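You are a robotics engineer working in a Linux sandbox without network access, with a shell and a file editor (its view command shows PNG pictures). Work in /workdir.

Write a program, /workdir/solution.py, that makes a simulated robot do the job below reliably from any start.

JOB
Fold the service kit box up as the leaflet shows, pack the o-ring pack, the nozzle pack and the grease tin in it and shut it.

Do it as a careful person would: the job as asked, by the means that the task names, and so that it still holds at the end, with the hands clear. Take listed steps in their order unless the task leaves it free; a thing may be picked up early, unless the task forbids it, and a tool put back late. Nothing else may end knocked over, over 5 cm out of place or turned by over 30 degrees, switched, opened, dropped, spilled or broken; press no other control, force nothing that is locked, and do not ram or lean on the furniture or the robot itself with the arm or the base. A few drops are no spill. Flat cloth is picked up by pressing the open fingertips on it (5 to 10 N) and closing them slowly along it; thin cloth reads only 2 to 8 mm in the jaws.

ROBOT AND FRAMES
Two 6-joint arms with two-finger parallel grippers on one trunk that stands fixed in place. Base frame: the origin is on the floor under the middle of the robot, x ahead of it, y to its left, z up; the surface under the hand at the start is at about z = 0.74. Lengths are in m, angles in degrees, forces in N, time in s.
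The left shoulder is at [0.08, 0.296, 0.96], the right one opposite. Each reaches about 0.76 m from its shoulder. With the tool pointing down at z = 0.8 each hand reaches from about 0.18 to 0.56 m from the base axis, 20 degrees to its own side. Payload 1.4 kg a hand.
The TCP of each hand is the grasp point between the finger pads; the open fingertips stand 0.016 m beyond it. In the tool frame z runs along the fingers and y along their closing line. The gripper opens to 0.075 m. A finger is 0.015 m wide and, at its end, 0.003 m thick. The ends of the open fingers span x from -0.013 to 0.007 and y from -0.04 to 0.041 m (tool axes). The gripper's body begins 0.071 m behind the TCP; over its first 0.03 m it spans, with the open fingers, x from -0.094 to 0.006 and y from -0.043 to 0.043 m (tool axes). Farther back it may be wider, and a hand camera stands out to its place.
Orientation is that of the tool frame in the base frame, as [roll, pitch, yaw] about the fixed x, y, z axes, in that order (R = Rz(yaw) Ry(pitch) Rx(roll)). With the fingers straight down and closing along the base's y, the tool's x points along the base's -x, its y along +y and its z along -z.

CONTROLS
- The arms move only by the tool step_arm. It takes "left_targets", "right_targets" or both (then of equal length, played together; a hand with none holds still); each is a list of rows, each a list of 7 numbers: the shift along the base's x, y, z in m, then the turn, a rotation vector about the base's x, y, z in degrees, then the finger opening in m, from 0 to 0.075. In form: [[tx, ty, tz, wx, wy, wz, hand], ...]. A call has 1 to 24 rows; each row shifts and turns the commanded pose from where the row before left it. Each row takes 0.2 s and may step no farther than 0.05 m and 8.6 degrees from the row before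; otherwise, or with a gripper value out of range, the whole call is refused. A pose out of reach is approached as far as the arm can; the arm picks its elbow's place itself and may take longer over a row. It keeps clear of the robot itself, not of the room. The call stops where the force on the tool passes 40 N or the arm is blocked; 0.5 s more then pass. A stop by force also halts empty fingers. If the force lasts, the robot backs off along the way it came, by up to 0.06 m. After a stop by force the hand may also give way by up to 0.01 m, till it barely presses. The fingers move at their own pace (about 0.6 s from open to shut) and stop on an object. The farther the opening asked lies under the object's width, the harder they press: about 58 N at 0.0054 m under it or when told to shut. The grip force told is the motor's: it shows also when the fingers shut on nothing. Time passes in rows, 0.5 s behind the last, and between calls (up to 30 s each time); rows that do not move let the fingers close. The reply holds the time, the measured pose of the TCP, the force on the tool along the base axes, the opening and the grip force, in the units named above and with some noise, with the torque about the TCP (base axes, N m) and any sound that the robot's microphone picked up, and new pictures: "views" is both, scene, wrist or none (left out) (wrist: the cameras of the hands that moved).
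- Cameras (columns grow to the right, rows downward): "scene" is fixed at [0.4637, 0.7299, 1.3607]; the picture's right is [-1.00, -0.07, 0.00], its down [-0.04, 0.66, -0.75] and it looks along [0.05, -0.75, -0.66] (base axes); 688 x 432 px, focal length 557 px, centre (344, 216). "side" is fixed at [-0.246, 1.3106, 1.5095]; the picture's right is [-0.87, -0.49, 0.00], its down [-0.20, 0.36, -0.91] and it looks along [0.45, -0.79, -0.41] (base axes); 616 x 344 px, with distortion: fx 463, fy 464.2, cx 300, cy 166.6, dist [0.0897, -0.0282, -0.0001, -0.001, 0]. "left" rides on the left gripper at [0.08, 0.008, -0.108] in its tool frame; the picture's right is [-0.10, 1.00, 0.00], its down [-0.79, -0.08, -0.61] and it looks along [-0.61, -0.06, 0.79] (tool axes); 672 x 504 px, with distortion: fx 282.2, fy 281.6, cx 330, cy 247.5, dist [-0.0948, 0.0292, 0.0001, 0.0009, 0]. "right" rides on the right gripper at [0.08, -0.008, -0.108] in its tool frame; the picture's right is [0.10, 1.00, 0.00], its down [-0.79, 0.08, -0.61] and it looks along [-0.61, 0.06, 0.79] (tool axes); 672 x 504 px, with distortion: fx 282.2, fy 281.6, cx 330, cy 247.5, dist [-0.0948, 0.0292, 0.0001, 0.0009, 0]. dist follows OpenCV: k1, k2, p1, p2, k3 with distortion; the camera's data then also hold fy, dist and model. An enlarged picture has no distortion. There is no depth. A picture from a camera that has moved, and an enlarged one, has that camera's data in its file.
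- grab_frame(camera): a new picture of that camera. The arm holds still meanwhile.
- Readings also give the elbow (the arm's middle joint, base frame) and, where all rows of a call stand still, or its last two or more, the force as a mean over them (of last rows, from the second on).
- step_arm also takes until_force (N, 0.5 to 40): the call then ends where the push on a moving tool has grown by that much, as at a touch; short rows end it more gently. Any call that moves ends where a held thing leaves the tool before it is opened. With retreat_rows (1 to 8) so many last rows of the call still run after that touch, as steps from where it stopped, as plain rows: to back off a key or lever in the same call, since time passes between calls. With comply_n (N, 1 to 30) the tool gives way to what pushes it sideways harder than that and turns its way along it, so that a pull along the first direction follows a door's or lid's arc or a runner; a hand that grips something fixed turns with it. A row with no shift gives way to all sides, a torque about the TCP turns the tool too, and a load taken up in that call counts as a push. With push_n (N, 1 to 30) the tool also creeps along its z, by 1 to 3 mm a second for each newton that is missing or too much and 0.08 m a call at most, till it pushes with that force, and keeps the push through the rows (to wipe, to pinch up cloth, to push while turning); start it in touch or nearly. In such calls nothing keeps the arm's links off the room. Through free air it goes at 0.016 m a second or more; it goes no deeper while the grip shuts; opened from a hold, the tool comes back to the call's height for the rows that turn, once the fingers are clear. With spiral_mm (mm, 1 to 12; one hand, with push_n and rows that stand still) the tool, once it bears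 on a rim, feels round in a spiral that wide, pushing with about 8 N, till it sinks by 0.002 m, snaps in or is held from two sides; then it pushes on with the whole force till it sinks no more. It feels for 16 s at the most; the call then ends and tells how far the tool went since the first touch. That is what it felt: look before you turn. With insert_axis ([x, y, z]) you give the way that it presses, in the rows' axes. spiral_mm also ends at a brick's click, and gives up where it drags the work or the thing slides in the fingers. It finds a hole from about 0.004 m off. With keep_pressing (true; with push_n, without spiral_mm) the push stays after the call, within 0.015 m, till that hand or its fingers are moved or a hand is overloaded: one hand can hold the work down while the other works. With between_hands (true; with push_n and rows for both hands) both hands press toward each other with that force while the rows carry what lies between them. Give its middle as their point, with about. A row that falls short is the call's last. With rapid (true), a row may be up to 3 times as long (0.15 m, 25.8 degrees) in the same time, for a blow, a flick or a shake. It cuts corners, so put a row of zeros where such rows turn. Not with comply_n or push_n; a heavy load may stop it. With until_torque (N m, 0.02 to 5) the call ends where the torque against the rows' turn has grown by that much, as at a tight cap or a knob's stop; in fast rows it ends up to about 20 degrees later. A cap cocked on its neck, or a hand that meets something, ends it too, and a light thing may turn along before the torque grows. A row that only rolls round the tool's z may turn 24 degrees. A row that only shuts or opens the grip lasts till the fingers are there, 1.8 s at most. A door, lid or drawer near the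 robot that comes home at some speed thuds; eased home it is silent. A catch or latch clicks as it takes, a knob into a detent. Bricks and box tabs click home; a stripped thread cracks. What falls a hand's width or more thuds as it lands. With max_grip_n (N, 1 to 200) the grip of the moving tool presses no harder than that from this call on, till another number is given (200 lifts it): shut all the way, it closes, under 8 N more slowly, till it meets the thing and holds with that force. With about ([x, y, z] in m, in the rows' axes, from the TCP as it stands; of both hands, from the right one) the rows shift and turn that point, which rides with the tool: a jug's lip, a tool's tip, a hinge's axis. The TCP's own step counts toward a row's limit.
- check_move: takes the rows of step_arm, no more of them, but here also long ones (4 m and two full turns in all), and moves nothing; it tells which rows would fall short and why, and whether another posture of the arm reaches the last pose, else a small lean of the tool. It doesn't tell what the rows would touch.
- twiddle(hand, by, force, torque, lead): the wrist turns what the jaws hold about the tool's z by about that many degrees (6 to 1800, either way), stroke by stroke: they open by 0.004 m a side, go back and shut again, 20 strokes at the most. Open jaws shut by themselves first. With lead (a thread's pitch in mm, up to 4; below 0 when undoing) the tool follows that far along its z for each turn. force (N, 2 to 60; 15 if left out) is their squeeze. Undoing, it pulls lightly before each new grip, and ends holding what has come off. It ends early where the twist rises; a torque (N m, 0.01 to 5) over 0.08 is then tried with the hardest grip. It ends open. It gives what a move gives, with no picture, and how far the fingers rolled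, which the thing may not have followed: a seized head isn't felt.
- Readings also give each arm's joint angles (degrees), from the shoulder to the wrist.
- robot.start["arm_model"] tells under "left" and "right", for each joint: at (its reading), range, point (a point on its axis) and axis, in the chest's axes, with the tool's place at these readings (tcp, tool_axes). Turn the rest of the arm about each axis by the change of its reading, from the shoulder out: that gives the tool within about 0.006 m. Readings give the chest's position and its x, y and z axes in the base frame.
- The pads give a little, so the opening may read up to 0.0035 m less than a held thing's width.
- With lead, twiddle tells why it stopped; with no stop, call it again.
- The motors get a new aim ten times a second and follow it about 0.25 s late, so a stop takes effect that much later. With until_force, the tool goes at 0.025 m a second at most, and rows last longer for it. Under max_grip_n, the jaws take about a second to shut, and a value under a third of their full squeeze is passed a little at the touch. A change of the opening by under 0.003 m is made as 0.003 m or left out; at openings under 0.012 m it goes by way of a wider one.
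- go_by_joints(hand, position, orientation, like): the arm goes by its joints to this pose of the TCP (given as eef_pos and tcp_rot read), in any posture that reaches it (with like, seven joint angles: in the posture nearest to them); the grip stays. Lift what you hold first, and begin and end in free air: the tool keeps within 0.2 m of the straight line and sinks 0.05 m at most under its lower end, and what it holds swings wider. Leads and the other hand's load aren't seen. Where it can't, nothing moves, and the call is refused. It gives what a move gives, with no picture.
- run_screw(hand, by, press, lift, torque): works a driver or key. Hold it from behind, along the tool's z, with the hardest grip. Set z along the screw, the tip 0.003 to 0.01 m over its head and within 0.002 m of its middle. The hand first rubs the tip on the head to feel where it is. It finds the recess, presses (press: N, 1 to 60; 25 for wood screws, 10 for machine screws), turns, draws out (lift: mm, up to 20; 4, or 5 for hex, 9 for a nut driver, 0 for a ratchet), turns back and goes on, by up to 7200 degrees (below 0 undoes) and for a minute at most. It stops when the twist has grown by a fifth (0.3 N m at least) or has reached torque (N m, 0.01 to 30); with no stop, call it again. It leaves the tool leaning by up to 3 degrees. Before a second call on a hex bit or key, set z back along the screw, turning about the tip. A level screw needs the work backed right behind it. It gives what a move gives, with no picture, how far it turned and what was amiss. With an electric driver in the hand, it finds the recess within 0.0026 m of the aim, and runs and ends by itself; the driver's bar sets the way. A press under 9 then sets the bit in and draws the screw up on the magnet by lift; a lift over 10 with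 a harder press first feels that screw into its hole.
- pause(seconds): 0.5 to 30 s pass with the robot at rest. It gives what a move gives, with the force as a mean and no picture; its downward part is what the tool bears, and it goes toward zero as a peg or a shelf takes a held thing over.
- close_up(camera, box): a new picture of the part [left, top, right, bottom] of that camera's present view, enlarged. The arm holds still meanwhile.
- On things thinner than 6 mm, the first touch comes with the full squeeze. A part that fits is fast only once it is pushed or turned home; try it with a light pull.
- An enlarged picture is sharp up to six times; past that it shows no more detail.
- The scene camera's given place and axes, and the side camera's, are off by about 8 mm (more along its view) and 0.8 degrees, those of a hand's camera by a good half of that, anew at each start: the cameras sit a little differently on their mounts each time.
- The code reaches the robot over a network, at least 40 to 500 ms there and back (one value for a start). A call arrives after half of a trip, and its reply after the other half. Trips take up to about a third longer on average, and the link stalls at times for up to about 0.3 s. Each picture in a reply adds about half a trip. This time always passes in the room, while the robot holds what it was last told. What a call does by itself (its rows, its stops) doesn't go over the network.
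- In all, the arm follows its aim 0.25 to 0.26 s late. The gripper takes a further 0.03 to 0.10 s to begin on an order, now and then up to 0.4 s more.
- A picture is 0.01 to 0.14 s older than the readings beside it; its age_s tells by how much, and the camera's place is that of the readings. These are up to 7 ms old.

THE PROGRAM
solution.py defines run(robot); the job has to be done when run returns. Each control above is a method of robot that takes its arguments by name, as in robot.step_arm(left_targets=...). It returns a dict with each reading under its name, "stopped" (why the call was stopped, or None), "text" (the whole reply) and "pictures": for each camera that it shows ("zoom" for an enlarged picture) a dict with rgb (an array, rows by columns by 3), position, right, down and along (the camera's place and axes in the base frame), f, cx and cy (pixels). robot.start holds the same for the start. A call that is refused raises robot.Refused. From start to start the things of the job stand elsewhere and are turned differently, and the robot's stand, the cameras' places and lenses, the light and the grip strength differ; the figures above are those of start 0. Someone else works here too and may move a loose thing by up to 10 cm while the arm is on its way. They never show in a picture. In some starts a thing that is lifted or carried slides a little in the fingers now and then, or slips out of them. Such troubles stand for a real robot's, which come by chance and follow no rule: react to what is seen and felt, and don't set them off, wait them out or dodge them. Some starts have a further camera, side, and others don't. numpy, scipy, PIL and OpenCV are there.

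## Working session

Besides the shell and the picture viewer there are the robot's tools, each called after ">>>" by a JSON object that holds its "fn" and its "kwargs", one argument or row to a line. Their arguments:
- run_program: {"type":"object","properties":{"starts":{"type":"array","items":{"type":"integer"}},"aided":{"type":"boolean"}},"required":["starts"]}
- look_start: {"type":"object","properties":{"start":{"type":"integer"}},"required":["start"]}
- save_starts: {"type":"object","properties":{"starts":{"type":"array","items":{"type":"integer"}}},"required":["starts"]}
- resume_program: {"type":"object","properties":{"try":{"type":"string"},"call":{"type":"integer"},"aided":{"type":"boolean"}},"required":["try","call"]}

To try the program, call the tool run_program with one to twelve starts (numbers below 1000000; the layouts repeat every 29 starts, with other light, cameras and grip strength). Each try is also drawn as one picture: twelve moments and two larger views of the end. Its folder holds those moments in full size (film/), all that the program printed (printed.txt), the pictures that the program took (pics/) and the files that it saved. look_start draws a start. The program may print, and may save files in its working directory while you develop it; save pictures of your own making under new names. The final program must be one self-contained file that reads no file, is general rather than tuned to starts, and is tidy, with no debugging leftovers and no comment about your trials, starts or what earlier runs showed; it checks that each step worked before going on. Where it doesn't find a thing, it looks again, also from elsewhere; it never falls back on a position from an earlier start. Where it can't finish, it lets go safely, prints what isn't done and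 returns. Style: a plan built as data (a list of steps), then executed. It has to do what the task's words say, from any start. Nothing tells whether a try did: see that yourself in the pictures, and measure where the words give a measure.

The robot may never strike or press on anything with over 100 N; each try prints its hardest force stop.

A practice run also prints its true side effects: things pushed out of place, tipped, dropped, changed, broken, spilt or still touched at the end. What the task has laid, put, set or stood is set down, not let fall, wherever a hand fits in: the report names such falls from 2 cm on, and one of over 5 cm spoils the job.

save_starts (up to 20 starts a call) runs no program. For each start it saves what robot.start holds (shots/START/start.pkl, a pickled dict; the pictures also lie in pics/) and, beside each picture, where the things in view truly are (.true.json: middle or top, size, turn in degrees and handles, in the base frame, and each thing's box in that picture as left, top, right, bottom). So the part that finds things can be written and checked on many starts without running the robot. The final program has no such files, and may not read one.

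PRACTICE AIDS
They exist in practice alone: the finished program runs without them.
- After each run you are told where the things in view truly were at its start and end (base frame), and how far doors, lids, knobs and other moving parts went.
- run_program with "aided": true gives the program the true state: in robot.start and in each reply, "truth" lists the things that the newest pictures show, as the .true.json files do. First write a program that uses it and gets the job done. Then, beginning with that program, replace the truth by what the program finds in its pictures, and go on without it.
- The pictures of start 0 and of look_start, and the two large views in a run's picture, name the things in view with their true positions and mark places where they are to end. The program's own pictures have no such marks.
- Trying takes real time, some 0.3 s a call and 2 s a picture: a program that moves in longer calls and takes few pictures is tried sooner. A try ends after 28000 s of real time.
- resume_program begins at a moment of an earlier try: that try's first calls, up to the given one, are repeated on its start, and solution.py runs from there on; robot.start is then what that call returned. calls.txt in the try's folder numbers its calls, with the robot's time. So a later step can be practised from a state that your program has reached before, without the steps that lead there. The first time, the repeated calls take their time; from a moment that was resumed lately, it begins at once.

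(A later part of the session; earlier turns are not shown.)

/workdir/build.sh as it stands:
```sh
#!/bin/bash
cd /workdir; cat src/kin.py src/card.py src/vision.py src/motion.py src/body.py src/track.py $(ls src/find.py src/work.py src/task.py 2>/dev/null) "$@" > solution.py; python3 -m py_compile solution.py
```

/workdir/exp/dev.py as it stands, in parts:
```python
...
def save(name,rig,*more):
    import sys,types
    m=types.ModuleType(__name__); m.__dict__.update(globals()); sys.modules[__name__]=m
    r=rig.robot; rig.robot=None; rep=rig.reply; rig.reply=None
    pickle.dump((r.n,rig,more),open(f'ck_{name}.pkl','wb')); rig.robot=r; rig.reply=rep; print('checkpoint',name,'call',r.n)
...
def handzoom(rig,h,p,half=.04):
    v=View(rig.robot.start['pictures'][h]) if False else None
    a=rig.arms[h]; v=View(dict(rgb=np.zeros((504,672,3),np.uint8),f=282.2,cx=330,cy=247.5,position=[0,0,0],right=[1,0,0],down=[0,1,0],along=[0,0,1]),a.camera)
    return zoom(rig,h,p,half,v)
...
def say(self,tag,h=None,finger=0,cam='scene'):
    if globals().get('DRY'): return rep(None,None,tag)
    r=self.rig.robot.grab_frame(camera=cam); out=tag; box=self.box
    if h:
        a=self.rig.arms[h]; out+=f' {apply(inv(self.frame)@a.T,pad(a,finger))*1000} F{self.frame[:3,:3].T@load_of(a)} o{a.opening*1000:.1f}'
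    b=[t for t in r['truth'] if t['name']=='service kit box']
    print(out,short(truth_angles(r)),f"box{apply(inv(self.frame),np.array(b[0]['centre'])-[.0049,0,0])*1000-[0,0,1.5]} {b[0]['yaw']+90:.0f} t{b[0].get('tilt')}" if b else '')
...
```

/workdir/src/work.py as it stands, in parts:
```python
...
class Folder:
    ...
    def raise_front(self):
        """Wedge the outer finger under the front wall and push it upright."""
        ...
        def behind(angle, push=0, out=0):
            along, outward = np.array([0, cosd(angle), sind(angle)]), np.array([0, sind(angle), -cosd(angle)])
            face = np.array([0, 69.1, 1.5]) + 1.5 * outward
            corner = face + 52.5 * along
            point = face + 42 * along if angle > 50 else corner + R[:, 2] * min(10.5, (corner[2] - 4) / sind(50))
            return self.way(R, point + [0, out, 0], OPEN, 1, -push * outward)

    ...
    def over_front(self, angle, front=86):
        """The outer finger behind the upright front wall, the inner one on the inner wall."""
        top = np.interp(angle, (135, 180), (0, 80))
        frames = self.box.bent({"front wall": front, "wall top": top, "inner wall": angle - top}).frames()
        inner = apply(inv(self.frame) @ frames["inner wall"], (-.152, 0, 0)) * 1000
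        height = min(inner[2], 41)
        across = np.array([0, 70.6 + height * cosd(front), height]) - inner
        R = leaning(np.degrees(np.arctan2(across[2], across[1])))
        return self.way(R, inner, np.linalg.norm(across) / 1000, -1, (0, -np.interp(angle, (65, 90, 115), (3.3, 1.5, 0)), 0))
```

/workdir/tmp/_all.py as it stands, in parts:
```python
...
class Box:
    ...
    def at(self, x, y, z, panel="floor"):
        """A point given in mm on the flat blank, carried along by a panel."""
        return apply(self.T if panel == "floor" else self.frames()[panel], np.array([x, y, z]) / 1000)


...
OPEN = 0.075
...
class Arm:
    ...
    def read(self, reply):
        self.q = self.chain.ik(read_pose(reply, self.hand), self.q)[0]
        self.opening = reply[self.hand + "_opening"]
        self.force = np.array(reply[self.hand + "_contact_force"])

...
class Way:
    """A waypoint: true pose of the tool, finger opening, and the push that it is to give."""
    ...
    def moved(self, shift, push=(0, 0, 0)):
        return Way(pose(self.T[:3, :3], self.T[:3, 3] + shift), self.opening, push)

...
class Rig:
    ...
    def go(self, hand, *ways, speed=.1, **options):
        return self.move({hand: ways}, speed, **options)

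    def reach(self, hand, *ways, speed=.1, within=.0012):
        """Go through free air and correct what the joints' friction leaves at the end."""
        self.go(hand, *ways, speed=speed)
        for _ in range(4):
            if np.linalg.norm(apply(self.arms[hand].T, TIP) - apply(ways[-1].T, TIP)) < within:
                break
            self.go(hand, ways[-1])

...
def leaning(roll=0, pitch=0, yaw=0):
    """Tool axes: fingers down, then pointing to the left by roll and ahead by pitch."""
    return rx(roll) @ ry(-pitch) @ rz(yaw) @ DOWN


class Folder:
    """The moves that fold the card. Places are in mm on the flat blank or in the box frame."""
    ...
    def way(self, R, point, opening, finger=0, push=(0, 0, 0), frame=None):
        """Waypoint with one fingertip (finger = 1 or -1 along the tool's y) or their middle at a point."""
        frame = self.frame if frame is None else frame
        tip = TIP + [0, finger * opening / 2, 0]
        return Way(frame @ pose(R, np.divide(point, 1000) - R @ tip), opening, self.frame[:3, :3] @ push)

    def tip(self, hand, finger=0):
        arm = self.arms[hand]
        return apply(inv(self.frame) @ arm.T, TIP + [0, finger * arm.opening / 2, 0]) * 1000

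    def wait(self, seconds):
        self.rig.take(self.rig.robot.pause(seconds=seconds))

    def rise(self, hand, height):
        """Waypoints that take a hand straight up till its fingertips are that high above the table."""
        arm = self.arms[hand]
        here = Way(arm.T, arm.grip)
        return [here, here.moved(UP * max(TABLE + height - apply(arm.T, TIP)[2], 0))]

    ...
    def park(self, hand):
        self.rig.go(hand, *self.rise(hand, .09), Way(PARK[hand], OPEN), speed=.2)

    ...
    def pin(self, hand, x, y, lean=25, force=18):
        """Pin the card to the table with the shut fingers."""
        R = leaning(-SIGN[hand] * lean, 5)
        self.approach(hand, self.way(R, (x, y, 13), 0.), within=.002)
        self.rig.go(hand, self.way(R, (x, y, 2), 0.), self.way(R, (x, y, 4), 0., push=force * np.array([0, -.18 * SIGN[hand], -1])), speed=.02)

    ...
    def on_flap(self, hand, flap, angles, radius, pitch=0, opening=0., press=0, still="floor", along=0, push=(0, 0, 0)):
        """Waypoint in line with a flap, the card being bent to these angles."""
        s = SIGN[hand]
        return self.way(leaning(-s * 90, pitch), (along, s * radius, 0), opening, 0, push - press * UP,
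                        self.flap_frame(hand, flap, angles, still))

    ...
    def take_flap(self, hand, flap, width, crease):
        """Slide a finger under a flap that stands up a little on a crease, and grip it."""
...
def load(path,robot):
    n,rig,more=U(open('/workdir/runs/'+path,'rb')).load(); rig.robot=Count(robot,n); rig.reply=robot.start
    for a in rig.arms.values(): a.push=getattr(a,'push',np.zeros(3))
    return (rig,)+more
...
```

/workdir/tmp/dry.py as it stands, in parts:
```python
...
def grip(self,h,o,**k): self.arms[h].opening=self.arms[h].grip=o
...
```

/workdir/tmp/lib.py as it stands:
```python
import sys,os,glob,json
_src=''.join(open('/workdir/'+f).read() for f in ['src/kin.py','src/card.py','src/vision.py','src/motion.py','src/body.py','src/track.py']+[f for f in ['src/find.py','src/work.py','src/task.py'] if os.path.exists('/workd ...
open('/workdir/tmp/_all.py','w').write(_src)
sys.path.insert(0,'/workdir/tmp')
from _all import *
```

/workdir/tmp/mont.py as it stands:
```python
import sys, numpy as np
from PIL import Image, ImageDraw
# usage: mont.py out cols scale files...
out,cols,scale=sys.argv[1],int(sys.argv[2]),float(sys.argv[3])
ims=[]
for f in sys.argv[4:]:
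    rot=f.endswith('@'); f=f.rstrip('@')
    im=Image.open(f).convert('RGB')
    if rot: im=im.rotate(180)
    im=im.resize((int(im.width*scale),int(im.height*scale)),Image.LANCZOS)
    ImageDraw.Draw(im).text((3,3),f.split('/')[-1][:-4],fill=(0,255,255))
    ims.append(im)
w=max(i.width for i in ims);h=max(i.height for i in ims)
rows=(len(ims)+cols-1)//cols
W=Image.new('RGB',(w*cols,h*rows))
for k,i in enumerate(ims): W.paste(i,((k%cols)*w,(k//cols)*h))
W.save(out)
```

```bash
cd /workdir; for e in e22 e23 e24 e25; do echo "# $e"; cat exp/$e.py; done; cat tmp/dry.py; cat src/body.py; python3 -c "
import json
t=json.load(open('shots/2/pics/000_scene.true.json')) if __import__('os').path.exists('shots/2/pics/000_scene.true.json') else None
print(t if t is None else [x for x in (t if isinstance(t,list) else t['things']) if 'wall top' in x['name'] or x['name']=='service kit box'])"
```

```text
# e22
def run(robot):
    rig,box=load('028_start2/ck_ears.pkl',robot); f=Folder(rig,box)
    dev_shift(f,'left',(.488,.232),-163,(.50,.30),45)
    dev_shift(f,'right',(.469,-.18),25,(.44,-.30),36)
    dev_shift(f,'right',(.334,-.26),0,(.31,-.30),47); f.park('right')
    f.approach('left',f.on_side('left',{},20,0,.02)); rig.grip('left',0.); f.swing_side('left',83,100,20,0)
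    f.carry('left',pose(rz(-90),(.40,.058,.74))); f.say('turned','left'); rig.grip('left',.02); f.park('left'); f.look('look')
    save('turned',rig,f.box)
    f.pin('right',0,0); f.say('pin','right')
    f.lift_edge('left',69.1,94.7,9); f.say('lifted'); f.park('left'); f.park('right'); f.look('look')
    save('lifted',rig,f.box)
# e23
def run(robot):
    rig,box=load('032_start2/ck_lifted.pkl',robot); f=Folder(rig,box)
    r=f.take_flap('left','inner wall',42.9,'front wall'); f.say(f'taken {r}','left')
    def on(t,press=7,op=0.): return f.on_flap('left','inner wall',{'front wall':max(38-t,4),'wall top':t/2,'inner wall':t/2},r,0,op,press)
    for a,b in ((0,34),(34,70),(70,100),(100,120)):
        rig.go('left',*[on(t) for t in np.linspace(a,b,5)[1:]],speed=.06); f.say(f't{b}','left')
        if b in(70,120): handzoom(rig,'left',f.box.at(-118,-80,5),.04)
    f.wait(10)
    rig.go('left',*[on(t,2) for t in np.linspace(120,65,7)[1:]],speed=.06); rig.grip('left',.02); f.say('let','left')
    f.park('left'); f.look('look')
    save('rolled',rig,f.box)
# e24
def run(robot):
    rig,box=load('033_start2/ck_rolled.pkl',robot); f=Folder(rig,box)
    f.pin('right',0,-10,30)
    f.raise_front(); f.say('raised','left',1)
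    w=f.over_front(62); rig.go('left',w,speed=.03); f.say('over','left',1)
    for a,b in ((62,90),(90,120),(120,150),(150,180)):
        rig.go('left',*[f.over_front(t) for t in np.linspace(a,b,6)[1:]],speed=.03); f.say(f't{b}','left',1)
        if b>140: handzoom(rig,'left',f.box.at(-60,-50,20),.06)
    rig.grip('left',0.); f.say('pinched','left',1); handzoom(rig,'left',f.box.at(-60,-50,20),.06)
    save('pinched',rig,f.box)
# e25
def run(robot):
    rig,box=load('035_start2/ck_pinched.pkl',robot); f=Folder(rig,box)
    def at(z,op,push): return f.way(leaning(),(0,71,z),op,1,(0,0,-push))
    rig.go('left',at(33,.024,5),at(19,.024,5),speed=.02); f.say('down','left',1)
    for op in (.019,.015,.011,0):
        rig.go('left',at(19,op,3),speed=.02); f.wait(.5); f.say(f'op{op}','left',1)
    handzoom(rig,'left',f.box.at(-60,-50,20),.06)
    save('pinched',rig,f.box)
    f.wait(3); rig.go('left',at(19,.05,0)); f.say('open','left',1); handzoom(rig,'left',f.box.at(-60,-50,20),.06)
"""Offline dry run: python dry.py exp/eNN.py  (kinematics and clearances only)"""
import sys
from lib import *
import _all as A
from scipy.spatial import ConvexHull
def hull(part):
    h=ConvexHull(part); e={tuple(sorted((a,b))) for s in h.simplices for a,b in ((s[0],s[1]),(s[1],s[2]),(s[0],s[2]))}
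    pts=np.vstack([np.linspace(part[a],part[b],int(np.linalg.norm(part[a]-part[b])/.012)+2) for a,b in e])
    return h.equations,pts,part.mean(0),np.linalg.norm(part-part.mean(0),axis=1).max()
def gap(a,b):
    if np.linalg.norm(a[2]-b[2])>a[3]+b[3]+.03: return .03
    return min((b[1]@a[0][:,:3].T+a[0][:,3]).max(1).min(),(a[1]@b[0][:,:3].T+b[0][:,3]).max(1).min())
NAMES=['rail','body','stalk','cam']+['f+']*4+['b+']+['f-']*4+['b-']+['upper','fore','wrist','w2']
LOG={}
def note(k,v,what):
    if k not in LOG or v<LOG[k][0]: LOG[k]=(v,what)
def check(rig):
    P={h:arm_parts(a) for h,a in rig.arms.items()}; H={h:[hull(p) for p in P[h]] for h in P}
    for i,a in enumerate(H['left']):
        for j,b in enumerate(H['right']): note('arms',gap(a,b),NAMES[i]+'/'+NAMES[j])
    for h in P:
        for n,p in zip(NAMES,P[h]):
            if n[0]!='f' or n=='fore': note('table',p[:,2].min()-TABLE,h+n)
            if n not in('upper','fore'):
                s=hull(p)[1]; d=np.hypot(np.maximum(s[:,0]-.145,0),np.maximum(s[:,2]-.83,0))
                note('board',d.min()-(.022 if n not in('cam','stalk') else .005),h+n)
        a=rig.arms[h]; room=np.degrees(np.minimum(a.q-a.chain.limits[:,0],a.chain.limits[:,1]-a.q)); note('joint '+h,room.min()/1000,room.argmin()+1)
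class Robot:
    Refused=Exception
    def __init__(s,start=None): s.start=start
    def pause(s,**k): return dict(text='',stopped=None)
    def grab_frame(s,**k): return dict(text='',stopped=None,truth=[])
def move(self,paths,speed=.1,**o):
    dense={h:self.arms[h].steps_along(w,speed) for h,w in paths.items()}
    plans={h:self.arms[h].rows_along(w) for h,w in dense.items()}
    n=max(map(len,dense.values()))
    for k in range(n):
        for h,d in dense.items():
            a=self.arms[h]; w=d[min(k,len(d)-1)]; a.side=np.zeros(6); a.q=a.joints_for(w.T,a.q); a.opening=a.grip=w.opening; a.push=w.push
        if k%3==0 or k==n-1: check(self)
    for h in paths: self.arms[h].aim=plans[h][1][0]
    A.CLOCK=getattr(A,'CLOCK',0)+n*.2+1.2
    return True
def grip(self,h,o,**k): self.arms[h].opening=self.arms[h].grip=o
def rep(rig,box,tag,*a,**k):
    print(tag,' '.join(f'{k}={v*1000:.0f}({w})' for k,(v,w) in LOG.items() if v<(.012 if k[0]=='j' else .025))); LOG.clear()
A.Rig.take=lambda s,r:r; A.Rig.move=move; A.Rig.grip=grip; A.rep=rep; A.save=lambda *a:None; A.zoom=lambda *a:None; A.handzoom=A.zoom; A.tbox=lambda rig,box,*a,**k:box; A.DRY=True
if hasattr(A,'Folder'): A.Folder.look=lambda self,*a,**k:None
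if __name__=='__main__':
    exec(open('/workdir/'+sys.argv[1]).read(),A.__dict__); A.run(Robot()); rep(None,None,'end'); print('time',A.CLOCK)


# ---------------------------------------------------------------- the shape of the arms

def block(x, y, z):
    return np.array(np.meshgrid(x, y, z)).reshape(3, -1).T / 1000


def ball(centre, radius):
    d = np.array([v for v in block(*[(-1, 0, 1)] * 3) if v.any()])
    return centre + radius * d / np.linalg.norm(d, axis=1, keepdims=True)


FINGER_SECTIONS = [(16, -4.3, 2.2), (0, -15, 4.5), (-15, -29, 8), (-31, -48, 15), (-50, -80, 22)]


def hand_parts(opening):
    """Convex pieces of a hand in its tool frame, each as its corners."""
    parts = [block((-94, 7), (-50, 50), (-71, -101)), block((-75, -13), (-31, 31), (-101, -190)),
             block((-14, 90), (-16, 16), (-112, -128)), block((76, 108), (-24, 24), (-108, -138))]
    for s in (1, -1):
        y = s * opening * 500
        sections = [block((x, 7), (y, y + s * thick), z) for z, x, thick in FINGER_SECTIONS]
        parts += [np.vstack(pair) for pair in zip(sections, sections[1:])]
        parts.append(block((-94, 8), (y - s * 3, y + s * 23), (-50, -71)))
    return parts


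def arm_parts(arm):
    """Convex pieces of a whole arm in the base frame."""
    _, P, A = arm.chain.frames(arm.q + arm.offsets)
    P = apply(arm.base, P)
    links = [(P[1], .05, P[2], .055), (P[2], .055, P[3], .045), (P[3], .048, P[4], .042), (P[4], .042, P[5], .036)]
    return [apply(arm.T, part) for part in hand_parts(arm.opening)] + [
        np.vstack([ball(a, r), ball(b, t)]) for a, r, b, t in links]


def silhouette(view, parts, margin):
    """Mask of the pixels that convex pieces cover."""
    mask = np.zeros(view.rgb.shape[:2], np.uint8)
    for part in parts:
        a, b = np.triu_indices(len(part), 1)
        if apply(inv(view.T), part)[:, 2].min() < .05:
            part = np.vstack([part[a] + t * (part[b] - part[a]) for t in np.linspace(0, 1, 9)])
        p = apply(inv(view.T), part)
        ahead = (p[:, 2] > .01) & (np.hypot(p[:, 0], p[:, 1]) < 2.5 * p[:, 2])
        if ahead.sum() > 2:
            cv2.fillConvexPoly(mask, cv2.convexHull(view.project(part[ahead]).round().astype(np.int32)), 1)
    return cv2.dilate(mask, np.ones((2 * margin + 1,) * 2, np.uint8))
[{'name': 'service kit box', 'centre': [0.372, -0.001, 0.741], 'size': [0.173, 0.138, 0.003], 'yaw': -94.0, 'tilt': 0, 'foot_top_z': [0.74, 0.743], 'box': [323, 221, 422, 303]}, {'name': 'service kit box wall top', 'centre': [0.255, 0.008, 0.741], 'moves': 'turns', 'axis': [0.07, 1.0, 0.0], 'pivot': [0.259, 0.007, 0.741], 'now': -0.0, 'shut_open': [90.0, 0.0], 'box': [449, 232, 455, 305]}]
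```

```bash
cd /workdir; cat > exp/e28.py <<'E'
def run(robot):
    rig,box=load('032_start2/ck_lifted.pkl',robot); f=Folder(rig,box)
    f.pin('right',0,-25,35); f.say('pin','right')
    r=f.take_flap('left','inner wall',42.9,'front wall'); f.say(f'taken {r}','left')
    rig.go('left',*[f.on_flap('left','inner wall',{'front wall':a},r,0,0.,1) for a in np.linspace(38,85,7)[1:]],speed=.06); f.say('up','left')
    f.box.angles['front wall']=85
    rig.grip('left',.014)
    rig.reach('left',f.on_flap('left','wall top',{},2.5,0,.014),speed=.04); f.say('deep','left')
    rig.grip('left',0.); f.say('shut','left'); handzoom(rig,'left',f.box.at(-69,-0,45),.04)
    def on(t,press=0,op=0.): return f.on_flap('left','wall top',{'front wall':max(85-t,3),'wall top':t},2.5,0,op,press)
    for a,b in ((0,40),(40,82),(82,105),(105,125)):
        rig.go('left',*[on(t,np.interp(t,(0,20),(0,5))) for t in np.linspace(a,b,6)[1:]],speed=.05); f.say(f't{b}','left')
        if b in(82,125): handzoom(rig,'left',f.box.at(-114,0,5),.04)
    f.wait(15)
    rig.go('left',*[on(t,2) for t in np.linspace(125,70,7)[1:]],speed=.06); rig.grip('left',.03); f.say('let','left')
    rig.go('left',*f.rise('left',.09)); f.look('look')
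    save('rolled',rig,f.box)
E
./build.sh exp/dev.py exp/e28.py; cd tmp; python3 dry.py exp/e28.py
```

```text
pin 
taken 22.9 
up 
deep 
shut 
t40 
t82 
t105 
t125 arms=-12(wrist/rail)
let arms=2(wrist/rail)
end 
time 38.800000000000004
```

```bash
cd /workdir; python3 - <<'E'
s=open('exp/e28.py').read()
s=s.replace("        if b in(82,125)","        if b==82: f.park('right')\n        if b in(82,125)")
open('exp/e28.py','w').write(s)
E
./build.sh exp/dev.py exp/e28.py; cd tmp; python3 dry.py exp/e28.py
```

```text
pin 
taken 22.9 
up 
deep 
shut 
t40 
t82 
t105 
t125 
let 
end 
time 43.60000000000001
```

>>> {"fn": "resume_program", "kwargs": {
  "try": "032_start2",
  "call": 283,
  "aided": true
}}

```text
start 2: the program ran to its end; ended at 729 s after 47 calls; force stops 0; side effects: none; picture: runs/041_start2/film.png
truly, at the start (base frame, m): service kit box middle [0.372, -0.001, 0.741], turned -94.0 degrees; o-ring pack middle [0.488, 0.232, 0.749], turned -163.0 degrees; service kit box inside top [0.374, -0.001, 0.743], turned -94.0 degrees; nozzle pack middle [0.469, -0.18, 0.749], turned 25.0 degrees; grease tin middle [0.334, -0.26, 0.749], turned -130.0 degrees; service kit box right front ear middle [0.27, -0.103, 0.741], turned to -0.0 degrees (shut 90.0, open 0.0); service kit box left front ear middle [0.286, 0.115, 0.741], turned to -0.0 degrees (shut 90.0, open 0.0); service kit box right side middle [0.364, -0.11, 0.741], turned to 0.0 degrees (shut 90.0, open 0.0); service kit box left side middle [0.38, 0.108, 0.741], turned to 0.0 degrees (shut 90.0, open 0.0); service kit box front wall middle [0.281, 0.006, 0.741], turned to -0.0 degrees (shut 90.0, open 0.0); service kit box wall top middle [0.255, 0.008, 0.741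], turned to -0.0 degrees (shut 90.0, open 0.0); service kit box inner wall middle [0.23, 0.01, 0.741], turned to 0.0 degrees (shut 90.0, open 0.0); service kit box left back ear middle [0.471, 0.101, 0.741], turned to 0.0 degrees (shut 90.0, open 0.0); service kit box right back ear middle [0.455, -0.116, 0.741], turned to 0.0 degrees (shut 90.0, open 0.0); service kit box back wall middle [0.464, -0.008, 0.741], turned to -0.0 degrees (shut 90.0, open 0.0); service kit box left lid wing middle [0.56, 0.084, 0.741], turned to 0.0 degrees (shut 90.0, open 0.0)
truly, at the end (base frame, m): service kit box middle [0.38, 0.055, 0.742], turned -178.0 degrees; o-ring pack middle [0.501, 0.298, 0.749], turned 180.0 degrees; service kit box inside top [0.38, 0.053, 0.743], turned -178.0 degrees; nozzle pack middle [0.443, -0.3, 0.749], turned 0.0 degrees; grease tin middle [0.317, -0.298, 0.749], turned -130.0 degrees; service kit box inner wall middle [0.376, 0.175, 0.779], turned to 1.2 degrees (shut 90.0, open 0.0); service kit box wall top middle [0.376, 0.169, 0.754], turned to 63.4 degrees (shut 90.0, open 0.0); service kit box front wall middle [0.377, 0.146, 0.746], turned to 11.8 degrees (shut 90.0, open 0.0); service kit box right front ear middle [0.317, 0.117, 0.767], turned to 93.5 degrees (shut 90.0, open 0.0); service kit box left front ear middle [0.438, 0.12, 0.767], turned to 93.8 degrees (shut 90.0, open 0.0); service kit box right side middle [0.29, 0.052, 0.764], turned to 83.1 degrees (shut 90.0, open 0.0); service kit box left side middle [0.469, 0.058, 0.764], turned to 83.6 degrees (shut 90.0, open 0.0); service kit box right back ear middle [0.318, -0.014, 0.767], turned to 89.1 degrees (shut 90.0, open 0.0); service kit box left back ear middle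 [0.445, -0.009, 0.767], turned to 90.3 degrees (shut 90.0, open 0.0); service kit box back wall middle [0.383, -0.037, 0.742], turned to -0.2 degrees (shut 90.0, open 0.0); service kit box lid flap middle [0.388, -0.206, 0.742], turned to 0.0 degrees (shut 90.0, open 0.0)
truly, parts that move: service kit box right front ear turns from 90 (shut) to 0 (open) degrees: -0 at the start, -0 to 93.6 on the way, 93.5 at the end; service kit box left front ear turns from 90 (shut) to 0 (open) degrees: -0 at the start, -0 to 101.4 on the way, 93.8 at the end; service kit box right side turns from 90 (shut) to 0 (open) degrees: 0 at the start, 0 to 83.2 on the way, 83.1 at the end; service kit box left side turns from 90 (shut) to 0 (open) degrees: 0 at the start, 0 to 89.6 on the way, 83.6 at the end; service kit box front wall turns from 90 (shut) to 0 (open) degrees: -0 at the start, -0.1 to 80 on the way, 11.8 at the end; service kit box wall top turns from 90 (shut) to 0 (open) degrees: -0 at the start, -0.9 to 107.7 on the way, 63.4 at the end; service kit box inner wall turns from 90 (shut) to 0 (open) degrees: 0 at the start, -0.6 to 5.4 on the way, 1.2 at the end; service kit box left back ear turns from 90 (shut) to 0 (open) degrees: 0 at the start, 0 to 91.1 on the way, 90.3 at the end
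pin [ -4.1 -26.7   0.9] F[  0.1   2.8 -17.4] o0.0 RBE=89 LBE=91 RS=83 LS=90 RFE=94 LFE=78 FW=12 box[ 2.  -0.1 -0.5] -88 t0
taken 22.9 [ -5.9 130.9  42.4] F[ 0.5 -0.8  0.9] o2.1 IW=5 WT=6 RBE=89 FW=29 LBE=91 RS=83 RFE=94 LS=87 LFE=80 box[ 2.  -0.1 -0.5] -88 t0
up [-5.1 81.8 73.2] F[-0.4 -0.7 -1.8] o2.1 IW=4 WT=6 RBE=89 FW=77 LBE=90 RFE=94 RS=83 LFE=88 LS=87 box[ 2.   0.9 -0.5] -88 t0
deep [-5.7 78.4 47.5] F[ 0.  -0.7 -0.9] o14.3 IW=4 WT=5 FW=74 RBE=89 RFE=94 LBE=90 LFE=88 RS=83 LS=87 box[ 2.   0.9 -0.5] -88 t0
shut [-5.7 77.6 47.5] F[ 0.1 -0.5 -0.7] o2.3 WT=4 FW=80 RBE=89 RFE=94 LBE=90 LFE=88 RS=83 LS=86 box[ 2.   0.9 -0.5] -88 t0
t40 [ -5.5 102.6  35.4] F[-0.1  0.  -6.4] o2.3 IW=4 WT=34 FW=46 RBE=89 RFE=94 LBE=90 LFE=88 RS=83 LS=86 box[ 2.   0.9 -0.5] -88 t0
t82 [ -5.8 117.4   2.9] F[-0.2 -0.  -4.4] o2.3 IW=5 WT=80 RBE=89 RFE=94 LBE=90 LFE=88 RS=83 LS=86 box[ 2.   0.9 -0.5] -88 t0
t105 [ -4.9 111.6   3.5] F[-0.1  0.9 -5.1] o2.3 IW=5 WT=102 RFE=94 LFE=88 RS=83 LS=84 RBE=89 LBE=90 box[ 0.9 -3.   0.5] -89 t0
t125 [ -4.7 109.3  13.8] F[-0.2  3.  -9.5] o2.3 IW=5 WT=108 FW=14 RFE=94 LFE=101 RS=83 LS=85 RBE=89 LBE=90 box[ 0.9 -3.   0.5] -89 t0
let [ -4.8 116.1  13. ] F[-0.3 -0.2 -2. ] o30.4 WT=63 FW=12 RFE=94 LFE=94 RS=83 LS=84 RBE=89 LBE=90 box[3.1 1.9 0.5] -88 t0
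look box[375.1  55. ] -88.3 FW=12 WT=63 LS=84 LFE=94 LBE=90 RS=83 RFE=94 RBE=89
checkpoint rolled call 330
```

```bash
cd /workdir; python3 - <<'E'
s=open('src/work.py').read()
s=s.replace("top = np.interp(angle, (135, 180), (0, 80))","top = min(angle, 90)")
s=s.replace("(0, -np.interp(angle, (65, 90, 115), (3.3, 1.5, 0)), 0))","(0, np.interp(angle, (63, 95, 110, 140), (-3.3, 0, 1.5, .5)), -np.interp(angle, (63, 90, 110, 180), (0, 4, 8, 7))))")
s=s.replace("corner = face + 52.5 * along","corner = face + 47 * along")
s=s.replace("face + 42 * along if angle > 50","face + 38 * along if angle > 50")
open('src/work.py','w').write(s)
E
cat > exp/e29.py <<'E'
def run(robot):
    rig,box=load('041_start2/ck_rolled.pkl',robot); f=Folder(rig,box)
    f.pin('right',0,-25,35)
    f.raise_front(); f.say('raised','left',1)
    w=f.over_front(63); rig.go('left',w,speed=.03); f.say('over','left',1)
    for a,b in ((63,90),(90,110),(110,130),(130,150),(150,165),(165,176)):
        rig.go('left',*[f.over_front(t) for t in np.linspace(a,b,5)[1:]],speed=.03); f.say(f't{b}','left',1)
        if b in(110,150): handzoom(rig,'left',f.box.at(-60,-50,30),.06)
    rig.grip('left',0.); f.say('pinched','left',1); handzoom(rig,'left',f.box.at(-60,-50,20),.06)
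    save('pinched',rig,f.box)
E
./build.sh exp/dev.py exp/e29.py; cd tmp; python3 dry.py exp/e29.py
```

```text
raised 
over 
t90 
t110 
t130 
t150 
t165 
t176 
pinched 
end 
time 32.2
```

>>> {"fn": "resume_program", "kwargs": {
  "try": "041_start2",
  "call": 330,
  "aided": true
}}

```text
start 2: the program ran to its end; ended at 770 s after 31 calls; force stops 0; side effects: kit mailer is still touched; kit mailer front is still touched; kit mailer roll is still touched; kit mailer inner is still touched; picture: runs/042_start2/film.png
truly, at the start (base frame, m): service kit box middle [0.372, -0.001, 0.741], turned -94.0 degrees; o-ring pack middle [0.488, 0.232, 0.749], turned -163.0 degrees; service kit box inside top [0.374, -0.001, 0.743], turned -94.0 degrees; nozzle pack middle [0.469, -0.18, 0.749], turned 25.0 degrees; grease tin middle [0.334, -0.26, 0.749], turned -130.0 degrees; service kit box right front ear middle [0.27, -0.103, 0.741], turned to -0.0 degrees (shut 90.0, open 0.0); service kit box left front ear middle [0.286, 0.115, 0.741], turned to -0.0 degrees (shut 90.0, open 0.0); service kit box right side middle [0.364, -0.11, 0.741], turned to 0.0 degrees (shut 90.0, open 0.0); service kit box left side middle [0.38, 0.108, 0.741], turned to 0.0 degrees (shut 90.0, open 0.0); service kit box front wall middle [0.281, 0.006, 0.741], turned to -0.0 degrees (shut 90.0, open 0.0); service kit box wall top middle [0.255, 0.008, 0.741], turned to -0.0 degrees (shut 90.0, open 0.0); service kit box inner wall middle [0.23, 0.01, 0.741], turned to 0.0 degrees (shut 90.0, open 0.0); service kit box left back ear middle [0.471, 0.101, 0.741], turned to 0.0 degrees (shut 90.0, open 0.0); service kit box right back ear middle [0.455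, -0.116, 0.741], turned to 0.0 degrees (shut 90.0, open 0.0); service kit box back wall middle [0.464, -0.008, 0.741], turned to -0.0 degrees (shut 90.0, open 0.0); service kit box left lid wing middle [0.56, 0.084, 0.741], turned to 0.0 degrees (shut 90.0, open 0.0)
truly, at the end (base frame, m): service kit box middle [0.382, 0.055, 0.741], turned -178.0 degrees; o-ring pack middle [0.501, 0.298, 0.749], turned 180.0 degrees; service kit box inside top [0.382, 0.053, 0.743], turned -178.0 degrees; nozzle pack middle [0.443, -0.3, 0.749], turned 0.0 degrees; grease tin middle [0.317, -0.298, 0.749], turned -130.0 degrees; service kit box inner wall middle [0.38, 0.115, 0.785], turned to 109.6 degrees (shut 90.0, open 0.0); service kit box wall top middle [0.379, 0.136, 0.788], turned to 14.2 degrees (shut 90.0, open 0.0); service kit box front wall middle [0.379, 0.13, 0.763], turned to 74.2 degrees (shut 90.0, open 0.0); service kit box back wall middle [0.386, -0.037, 0.741], turned to 0.1 degrees (shut 90.0, open 0.0); service kit box right front ear middle [0.322, 0.119, 0.764], turned to 88.8 degrees (shut 90.0, open 0.0); service kit box right back ear middle [0.324, -0.014, 0.764], turned to 89.0 degrees (shut 90.0, open 0.0); service kit box left front ear middle [0.438, 0.123, 0.764], turned to 88.6 degrees (shut 90.0, open 0.0); service kit box left back ear middle [0.446, -0.009, 0.764], turned to 89.2 degrees (shut 90.0, open 0.0); service kit box right side middle [0.296, 0.051, 0.764], turned to 90.3 degrees (shut 90.0, open 0.0); service kit box left side middle [0.469, 0.058, 0.764], turned to 89.6 degrees (shut 90.0, open 0.0); service kit box lid middle [0.389, -0.123, 0.742], turned to -0.1 degrees (shut 90.0, open 0.0)
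truly, parts that move: service kit box right front ear turns from 90 (shut) to 0 (open) degrees: -0 at the start, -0 to 103.2 on the way, 88.8 at the end; service kit box left front ear turns from 90 (shut) to 0 (open) degrees: -0 at the start, -0 to 101.4 on the way, 88.6 at the end; service kit box right side turns from 90 (shut) to 0 (open) degrees: 0 at the start, 0 to 91.2 on the way, 90.3 at the end; service kit box left side turns from 90 (shut) to 0 (open) degrees: 0 at the start, 0 to 89.6 on the way, 89.6 at the end; service kit box front wall turns from 90 (shut) to 0 (open) degrees: -0 at the start, -0.1 to 82 on the way, 74.2 at the end; service kit box wall top turns from 90 (shut) to 0 (open) degrees: -0 at the start, -0.9 to 107.7 on the way, 14.2 at the end; service kit box inner wall turns from 90 (shut) to 0 (open) degrees: 0 at the start, -0.6 to 109.6 on the way, 109.6 at the end; service kit box left back ear turns from 90 (shut) to 0 (open) degrees: 0 at the start, 0 to 91.1 on the way, 89.2 at the end
raised [-0.5 74.4 37.6] F[-0.8 -3.3  0.2] o75.0 WT=63 FW=82 RBE=89 LBE=89 RFE=94 LFE=94 RS=83 LS=89 box[ 2.  -0.1 -0.5] -88 t0
over [-0.3 87.4 35.6] F[-0.3 -6.9 -1.5] o50.1 IW=5 WT=87 FW=59 RBE=89 RFE=94 LFE=94 LBE=89 RS=83 LS=88 box[ 2.  -0.1 -0.5] -88 t0
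t90 [ 0.5 81.5 38.3] F[-1.  -0.9 -5. ] o49.7 IW=9 WT=93 FW=73 RBE=89 RFE=103 LFE=94 LBE=89 RS=87 LS=88 box[ 2.  -0.1 -0.5] -88 t0
t110 [ 0.1 82.3 37.8] F[-0.7  0.7 -7.7] o42.6 IW=100 WT=25 FW=75 RFE=94 RBE=89 LFE=88 LBE=89 RS=91 LS=89 box[ 2.  -0.1 -0.5] -88 t0
t130 [ 0.8 82.2 37.1] F[ -0.2  -0.3 -11.6] o41.6 IW=108 WT=16 FW=75 RFE=92 RBE=89 LFE=89 LBE=89 RS=91 LS=90 box[ 2.  -0.1 -0.5] -88 t0
t150 [ 0.3 82.9 36.1] F[  0.1  -0.6 -15.1] o41.6 IW=109 WT=15 FW=75 RFE=89 RBE=89 LFE=89 LBE=89 RS=91 LS=90 box[ 2.  -0.1 -0.5] -88 t0
t165 [-0.2 83.7 35.5] F[  0.3  -0.4 -16.7] o41.4 IW=109 WT=15 FW=74 RFE=89 RBE=89 LFE=89 LBE=89 RS=90 LS=90 box[ 2.  -0.1 -0.5] -88 t0
t176 [-0.2 84.1 35.4] F[  0.5  -0.2 -17.2] o41.4 IW=110 WT=14 FW=74 RFE=89 RBE=89 LFE=89 LBE=89 RS=90 LS=90 box[ 2.  -0.1 -0.5] -88 t0
pinched [-0.2 84.1 35.4] F[  0.5  -0.2 -17.2] o41.4 IW=110 WT=14 FW=74 RFE=89 RBE=89 LFE=89 LBE=89 RS=90 LS=90 box[ 2.  -0.1 -0.5] -88 t0
checkpoint pinched call 361
```

```bash
cd /workdir; ls runs/042_start2/pics runs/042_start2/film; python3 tmp/mont.py tmp/m.png 3 0.8 runs/042_start2/pics/*zoom.png
```

```text
runs/042_start2/film:
00_650s.png
01_686s.png
02_725s.png
03_750s.png
04_753s.png
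05_756s.png
06_759s.png
07_761s.png
08_763s.png
09_768s.png
10_769s.png
11_770s.png

runs/042_start2/pics:
384_scene.json
384_scene.png
396_scene.json
396_scene.png
398_scene.json
398_scene.png
400_scene.json
400_scene.png
402_scene.json
402_scene.png
403_zoom.json
403_zoom.png
405_scene.json
405_scene.png
407_scene.json
407_scene.png
408_zoom.json
408_zoom.png
410_scene.json
410_scene.png
412_scene.json
412_scene.png
414_scene.json
414_scene.png
415_zoom.json
415_zoom.png
```

View /workdir/tmp/m.png

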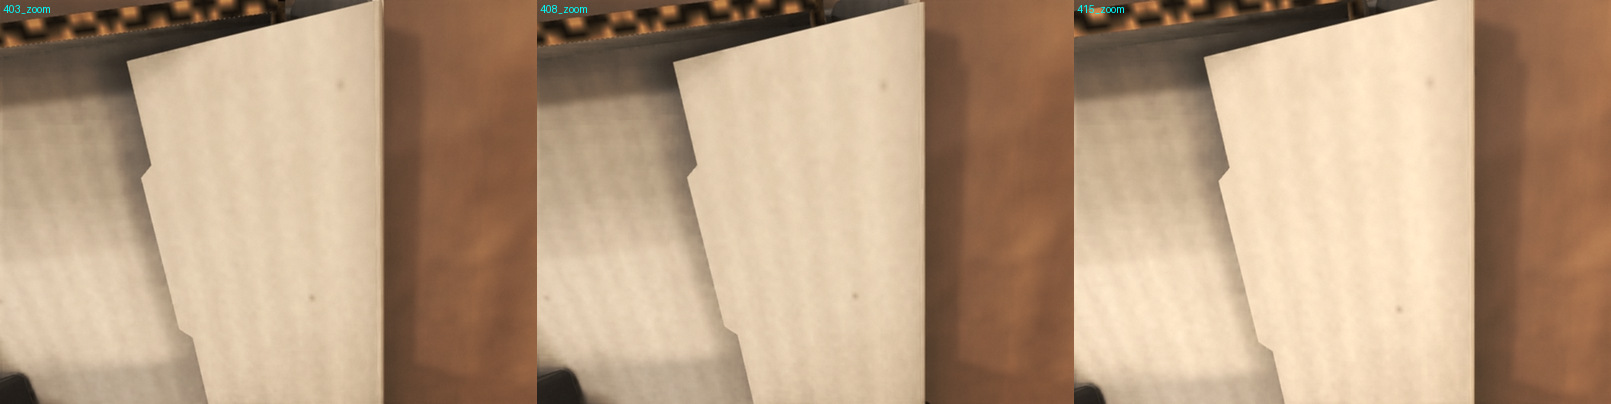

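```bash
cd /workdir; cat > exp/e30.py <<'E'
def run(robot):
    rig,box=load('042_start2/ck_pinched.pkl',robot); f=Folder(rig,box)
    a=rig.arms['left']
    rig.go('left',Way(a.T,.042)); rig.grip('left',OPEN); f.say('open','left',1)
    rig.go('left',Way(a.T,OPEN).moved(np.array([0,.03,.005])),speed=.04); f.say('away','left',1)
    f.park('left'); f.wait(5); f.look('look')
    save('free',rig,f.box)
E
./build.sh exp/dev.py exp/e30.py
```

```text
(no output)
```

>>> {"fn": "resume_program", "kwargs": {
  "try": "042_start2",
  "call": 361,
  "aided": true
}}

```text
start 2: the program ran to its end; ended at 783 s after 8 calls; force stops 0; side effects: kit mailer is still touched; kit mailer left back ear is still touched; picture: runs/043_start2/film.png
truly, at the start (base frame, m): service kit box middle [0.372, -0.001, 0.741], turned -94.0 degrees; o-ring pack middle [0.488, 0.232, 0.749], turned -163.0 degrees; service kit box inside top [0.374, -0.001, 0.743], turned -94.0 degrees; nozzle pack middle [0.469, -0.18, 0.749], turned 25.0 degrees; grease tin middle [0.334, -0.26, 0.749], turned -130.0 degrees; service kit box right front ear middle [0.27, -0.103, 0.741], turned to -0.0 degrees (shut 90.0, open 0.0); service kit box left front ear middle [0.286, 0.115, 0.741], turned to -0.0 degrees (shut 90.0, open 0.0); service kit box right side middle [0.364, -0.11, 0.741], turned to 0.0 degrees (shut 90.0, open 0.0); service kit box left side middle [0.38, 0.108, 0.741], turned to 0.0 degrees (shut 90.0, open 0.0); service kit box front wall middle [0.281, 0.006, 0.741], turned to -0.0 degrees (shut 90.0, open 0.0); service kit box wall top middle [0.255, 0.008, 0.741], turned to -0.0 degrees (shut 90.0, open 0.0); service kit box inner wall middle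 [0.23, 0.01, 0.741], turned to 0.0 degrees (shut 90.0, open 0.0); service kit box left back ear middle [0.471, 0.101, 0.741], turned to 0.0 degrees (shut 90.0, open 0.0); service kit box right back ear middle [0.455, -0.116, 0.741], turned to 0.0 degrees (shut 90.0, open 0.0); service kit box back wall middle [0.464, -0.008, 0.741], turned to -0.0 degrees (shut 90.0, open 0.0); service kit box left lid wing middle [0.56, 0.084, 0.741], turned to 0.0 degrees (shut 90.0, open 0.0)
truly, at the end (base frame, m): service kit box middle [0.382, 0.055, 0.741], turned -178.0 degrees; o-ring pack middle [0.501, 0.298, 0.749], turned 180.0 degrees; service kit box inside top [0.382, 0.053, 0.743], turned -178.0 degrees; nozzle pack middle [0.443, -0.3, 0.749], turned 0.0 degrees; grease tin middle [0.317, -0.298, 0.749], turned -130.0 degrees; service kit box back wall middle [0.386, -0.037, 0.741], turned to 0.1 degrees (shut 90.0, open 0.0); service kit box right back ear middle [0.321, -0.014, 0.767], turned to 89.0 degrees (shut 90.0, open 0.0); service kit box left back ear middle [0.447, -0.009, 0.765], turned to 89.1 degrees (shut 90.0, open 0.0); service kit box right side middle [0.293, 0.051, 0.764], turned to 83.6 degrees (shut 90.0, open 0.0); service kit box left side middle [0.47, 0.058, 0.764], turned to 87.1 degrees (shut 90.0, open 0.0); service kit box right front ear middle [0.319, 0.119, 0.767], turned to 88.8 degrees (shut 90.0, open 0.0); service kit box left front ear middle [0.438, 0.123, 0.765], turned to 88.5 degrees (shut 90.0, open 0.0); service kit box front wall middle [0.379, 0.141, 0.757], turned to 42.2 degrees (shut 90.0, open 0.0); service kit box inner wall middle [0.379, 0.142, 0.793], turned to 64.5 degrees (shut 90.0, open 0.0); service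 kit box wall top middle [0.378, 0.158, 0.775], turned to 32.7 degrees (shut 90.0, open 0.0); service kit box lid middle [0.389, -0.123, 0.742], turned to -0.1 degrees (shut 90.0, open 0.0)
truly, parts that move: service kit box right front ear turns from 90 (shut) to 0 (open) degrees: -0 at the start, -0 to 103.2 on the way, 88.8 at the end; service kit box left front ear turns from 90 (shut) to 0 (open) degrees: -0 at the start, -0 to 93.8 on the way, 88.5 at the end; service kit box right side turns from 90 (shut) to 0 (open) degrees: 0 at the start, 0 to 91.2 on the way, 83.6 at the end; service kit box left side turns from 90 (shut) to 0 (open) degrees: 0 at the start, 0 to 89.6 on the way, 87.1 at the end; service kit box front wall turns from 90 (shut) to 0 (open) degrees: -0 at the start, -0 to 82 on the way, 42.2 at the end; service kit box wall top turns from 90 (shut) to 0 (open) degrees: -0 at the start, -0 to 93 on the way, 32.7 at the end; service kit box inner wall turns from 90 (shut) to 0 (open) degrees: 0 at the start, 0 to 109.6 on the way, 64.5 at the end; service kit box left back ear turns from 90 (shut) to 0 (open) degrees: 0 at the start, 0 to 90.3 on the way, 89.1 at the end
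open [ -1.2 107.8  32.9] F[-1.  -0.9 -0.1] o74.5 IW=65 FW=42 WT=33 RFE=89 LFE=89 RBE=89 LBE=89 RS=84 LS=87 box[ 2.  -0.1 -0.5] -88 t0
away [ -3.1 140.1  37. ] F[-0.5 -0.  -1. ] o74.5 IW=65 WT=33 FW=42 RBE=89 RFE=89 LBE=89 LFE=89 RS=84 LS=87 box[ 2.  -0.1 -0.5] -88 t0
look box[377.1  55. ] -87.7 FW=42 WT=33 IW=64 LS=87 LFE=88 LBE=89 RS=84 RFE=89 RBE=89
checkpoint free call 369
```

```bash
cd /workdir; cat > exp/e31.py <<'E'
def run(robot):
    rig,box=load('036_start2/ck_pinched.pkl',robot); f=Folder(rig,box)
    f.say('start','left',1); print(f.tip('right'))
    def at(z,op,push,roll=0): return f.way(leaning(roll),(0,71,z),op,1,(0,0,-push))
    for N,push in ((10,14),(14,22),(20,30)):
        rig.grip('left',.016); 
        rig.go('left',at(22,.016,0),speed=.02); f.say('loose','left',1)
        rig.grip('left',0.,max_grip_n=N); f.say(f'grip{N}','left',1)
        rig.go('left',at(17,0.,push),speed=.02); f.say(f'push{push}','left',1)
        print(rig.reply['left_grip_force'])
    handzoom(rig,'left',f.box.at(-60,-50,20),.06)
E
./build.sh exp/dev.py exp/e31.py; cd tmp; python3 dry.py exp/e31.py
```

```text
start 
[ -3.7 -14.6   0.3]
loose arms=24(rail/rail)
grip10 
push14 Traceback (most recent call last):
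  File "/workdir/tmp/dry.py", line 50, in <module>
    exec(open('/workdir/'+sys.argv[1]).read(),A.__dict__); A.run(Robot()); rep(None,None,'end'); print('time',A.CLOCK)
                                                           ~~~~~^^^^^^^^^
  File "<string>", line 10, in run
TypeError: 'NoneType' object is not subscriptable
```

>>> {"fn": "resume_program", "kwargs": {
  "try": "036_start2",
  "call": 348,
  "aided": true
}}

```text
start 2: the program ran to its end; ended at 768 s after 23 calls; force stops 0; side effects: kit mailer is still touched; kit mailer front is still touched; kit mailer inner is still touched; picture: runs/044_start2/film.png
truly, at the start (base frame, m): service kit box middle [0.372, -0.001, 0.741], turned -94.0 degrees; o-ring pack middle [0.488, 0.232, 0.749], turned -163.0 degrees; service kit box inside top [0.374, -0.001, 0.743], turned -94.0 degrees; nozzle pack middle [0.469, -0.18, 0.749], turned 25.0 degrees; grease tin middle [0.334, -0.26, 0.749], turned -130.0 degrees; service kit box right front ear middle [0.27, -0.103, 0.741], turned to -0.0 degrees (shut 90.0, open 0.0); service kit box left front ear middle [0.286, 0.115, 0.741], turned to -0.0 degrees (shut 90.0, open 0.0); service kit box right side middle [0.364, -0.11, 0.741], turned to 0.0 degrees (shut 90.0, open 0.0); service kit box left side middle [0.38, 0.108, 0.741], turned to 0.0 degrees (shut 90.0, open 0.0); service kit box front wall middle [0.281, 0.006, 0.741], turned to -0.0 degrees (shut 90.0, open 0.0); service kit box wall top middle [0.255, 0.008, 0.741], turned to -0.0 degrees (shut 90.0, open 0.0); service kit box inner wall middle [0.23, 0.01, 0.741], turned to 0.0 degrees (shut 90.0, open 0.0); service kit box left back ear middle [0.471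, 0.101, 0.741], turned to 0.0 degrees (shut 90.0, open 0.0); service kit box right back ear middle [0.455, -0.116, 0.741], turned to 0.0 degrees (shut 90.0, open 0.0); service kit box back wall middle [0.464, -0.008, 0.741], turned to -0.0 degrees (shut 90.0, open 0.0); service kit box left lid wing middle [0.56, 0.084, 0.741], turned to 0.0 degrees (shut 90.0, open 0.0)
truly, at the end (base frame, m): service kit box middle [0.377, 0.053, 0.741], turned -178.0 degrees; o-ring pack middle [0.501, 0.298, 0.749], turned 180.0 degrees; service kit box inside top [0.377, 0.051, 0.743], turned -178.0 degrees; nozzle pack middle [0.443, -0.3, 0.749], turned 0.0 degrees; grease tin middle [0.317, -0.298, 0.749], turned -130.0 degrees; service kit box inner wall middle [0.375, 0.116, 0.768], turned to 119.9 degrees (shut 90.0, open 0.0); service kit box front wall middle [0.374, 0.122, 0.764], turned to 90.6 degrees (shut 90.0, open 0.0); service kit box wall top middle [0.375, 0.119, 0.788], turned to 59.5 degrees (shut 90.0, open 0.0); service kit box right front ear middle [0.316, 0.117, 0.765], turned to 90.0 degrees (shut 90.0, open 0.0); service kit box back wall middle [0.379, -0.039, 0.742], turned to 0.1 degrees (shut 90.0, open 0.0); service kit box right back ear middle [0.317, -0.015, 0.765], turned to 88.8 degrees (shut 90.0, open 0.0); service kit box left back ear middle [0.44, -0.011, 0.765], turned to 90.5 degrees (shut 90.0, open 0.0); service kit box right side middle [0.289, 0.05, 0.764], turned to 87.8 degrees (shut 90.0, open 0.0); service kit box left side middle [0.464, 0.056, 0.764], turned to 87.8 degrees (shut 90.0, open 0.0); service kit box lid middle [0.382, -0.125, 0.742], turned to -0.2 degrees (shut 90.0, open 0.0); service kit box right lid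 wing middle [0.283, -0.131, 0.742], turned to 0.9 degrees (shut 90.0, open 0.0)
truly, parts that move: service kit box right front ear turns from 90 (shut) to 0 (open) degrees: -0 at the start, -0 to 90 on the way, 90 at the end; service kit box left front ear turns from 90 (shut) to 0 (open) degrees: -0 at the start, -0 to -0 on the way, -0 at the end; service kit box right side turns from 90 (shut) to 0 (open) degrees: 0 at the start, 0 to 87.8 on the way, 87.8 at the end; service kit box left side turns from 90 (shut) to 0 (open) degrees: 0 at the start, 0 to 87.8 on the way, 87.8 at the end; service kit box front wall turns from 90 (shut) to 0 (open) degrees: -0 at the start, -0 to 90.7 on the way, 90.6 at the end; service kit box wall top turns from 90 (shut) to 0 (open) degrees: -0 at the start, -0 to 59.5 on the way, 59.5 at the end; service kit box inner wall turns from 90 (shut) to 0 (open) degrees: 0 at the start, 0 to 127.8 on the way, 119.9 at the end; service kit box left back ear turns from 90 (shut) to 0 (open) degrees: 0 at the start, 0 to 90.5 on the way, 90.5 at the end
start [-1.1 70.9 19.5] F[ 0.3  0.8 -3. ] o8.0 IW=122 WT=57 FW=91 RFE=90 RBE=89 LBE=90 RS=88 LS=88 box[-1.  -1.  -0.5] -88 t0
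[ -3.7 -14.6   0.3]
loose [-2.3 71.1 20.9] F[-0.2  0.3 -0.3] o16.3 IW=118 WT=46 FW=90 RFE=90 RBE=89 LBE=90 RS=88 LS=88 box[-1.  -1.  -0.5] -88 t0
grip10 [-2.5 70.4 21. ] F[-0.1  0.1 -0.2] o12.6 IW=122 WT=48 FW=90 RFE=90 RBE=89 LBE=90 RS=88 LS=88 box[-1.  -1.  -0.5] -88 t0
push14 [-2.6 72.1  3.6] F[-0.6  1.9 -7.9] o10.3 FW=91 IW=121 WT=57 RFE=90 RBE=89 LBE=90 RS=88 LS=88 box[-1.  -1.  -0.5] -88 t0
5.2
loose [-3.  71.2 15.5] F[-0.1  0.6  2.9] o15.9 IW=120 FW=90 WT=47 RFE=90 RBE=89 LBE=90 RS=88 LS=88 box[-1.  -1.  -0.5] -88 t0
grip14 [-3.1 70.9 16.2] F[-0.1  0.1  2.5] o10.6 IW=122 FW=91 WT=54 RFE=90 RBE=89 LBE=90 RS=88 LS=88 box[-1.  -1.   0.5] -88 t0
push22 [-2.3 71.9 12.2] F[ -0.5   1.2 -21.5] o8.5 IW=120 FW=91 WT=59 RFE=90 RBE=89 LBE=90 RS=88 LS=88 box[-1.  -1.  -0.5] -88 t0
25.4
loose [-3.1 71.4 17.6] F[-0.1  0.5  1.6] o16.1 IW=120 FW=90 WT=47 RFE=90 RBE=89 LBE=90 RS=88 LS=88 box[-0.  -1.  -0.5] -88 t0
grip20 [-2.7 70.  17.5] F[-0.2 -0.   1.8] o8.7 IW=123 FW=91 WT=56 RFE=90 RBE=89 LBE=90 RS=88 LS=88 box[-0.  -1.   0.5] -88 t0
push30 [-6.1 73.4  9.1] F[ -0.2   1.3 -27. ] o8.5 IW=120 FW=91 WT=59 RFE=90 RBE=89 LBE=90 RS=88 LS=88 box[-0.  -1.  -0.5] -88 t0
31.7
```

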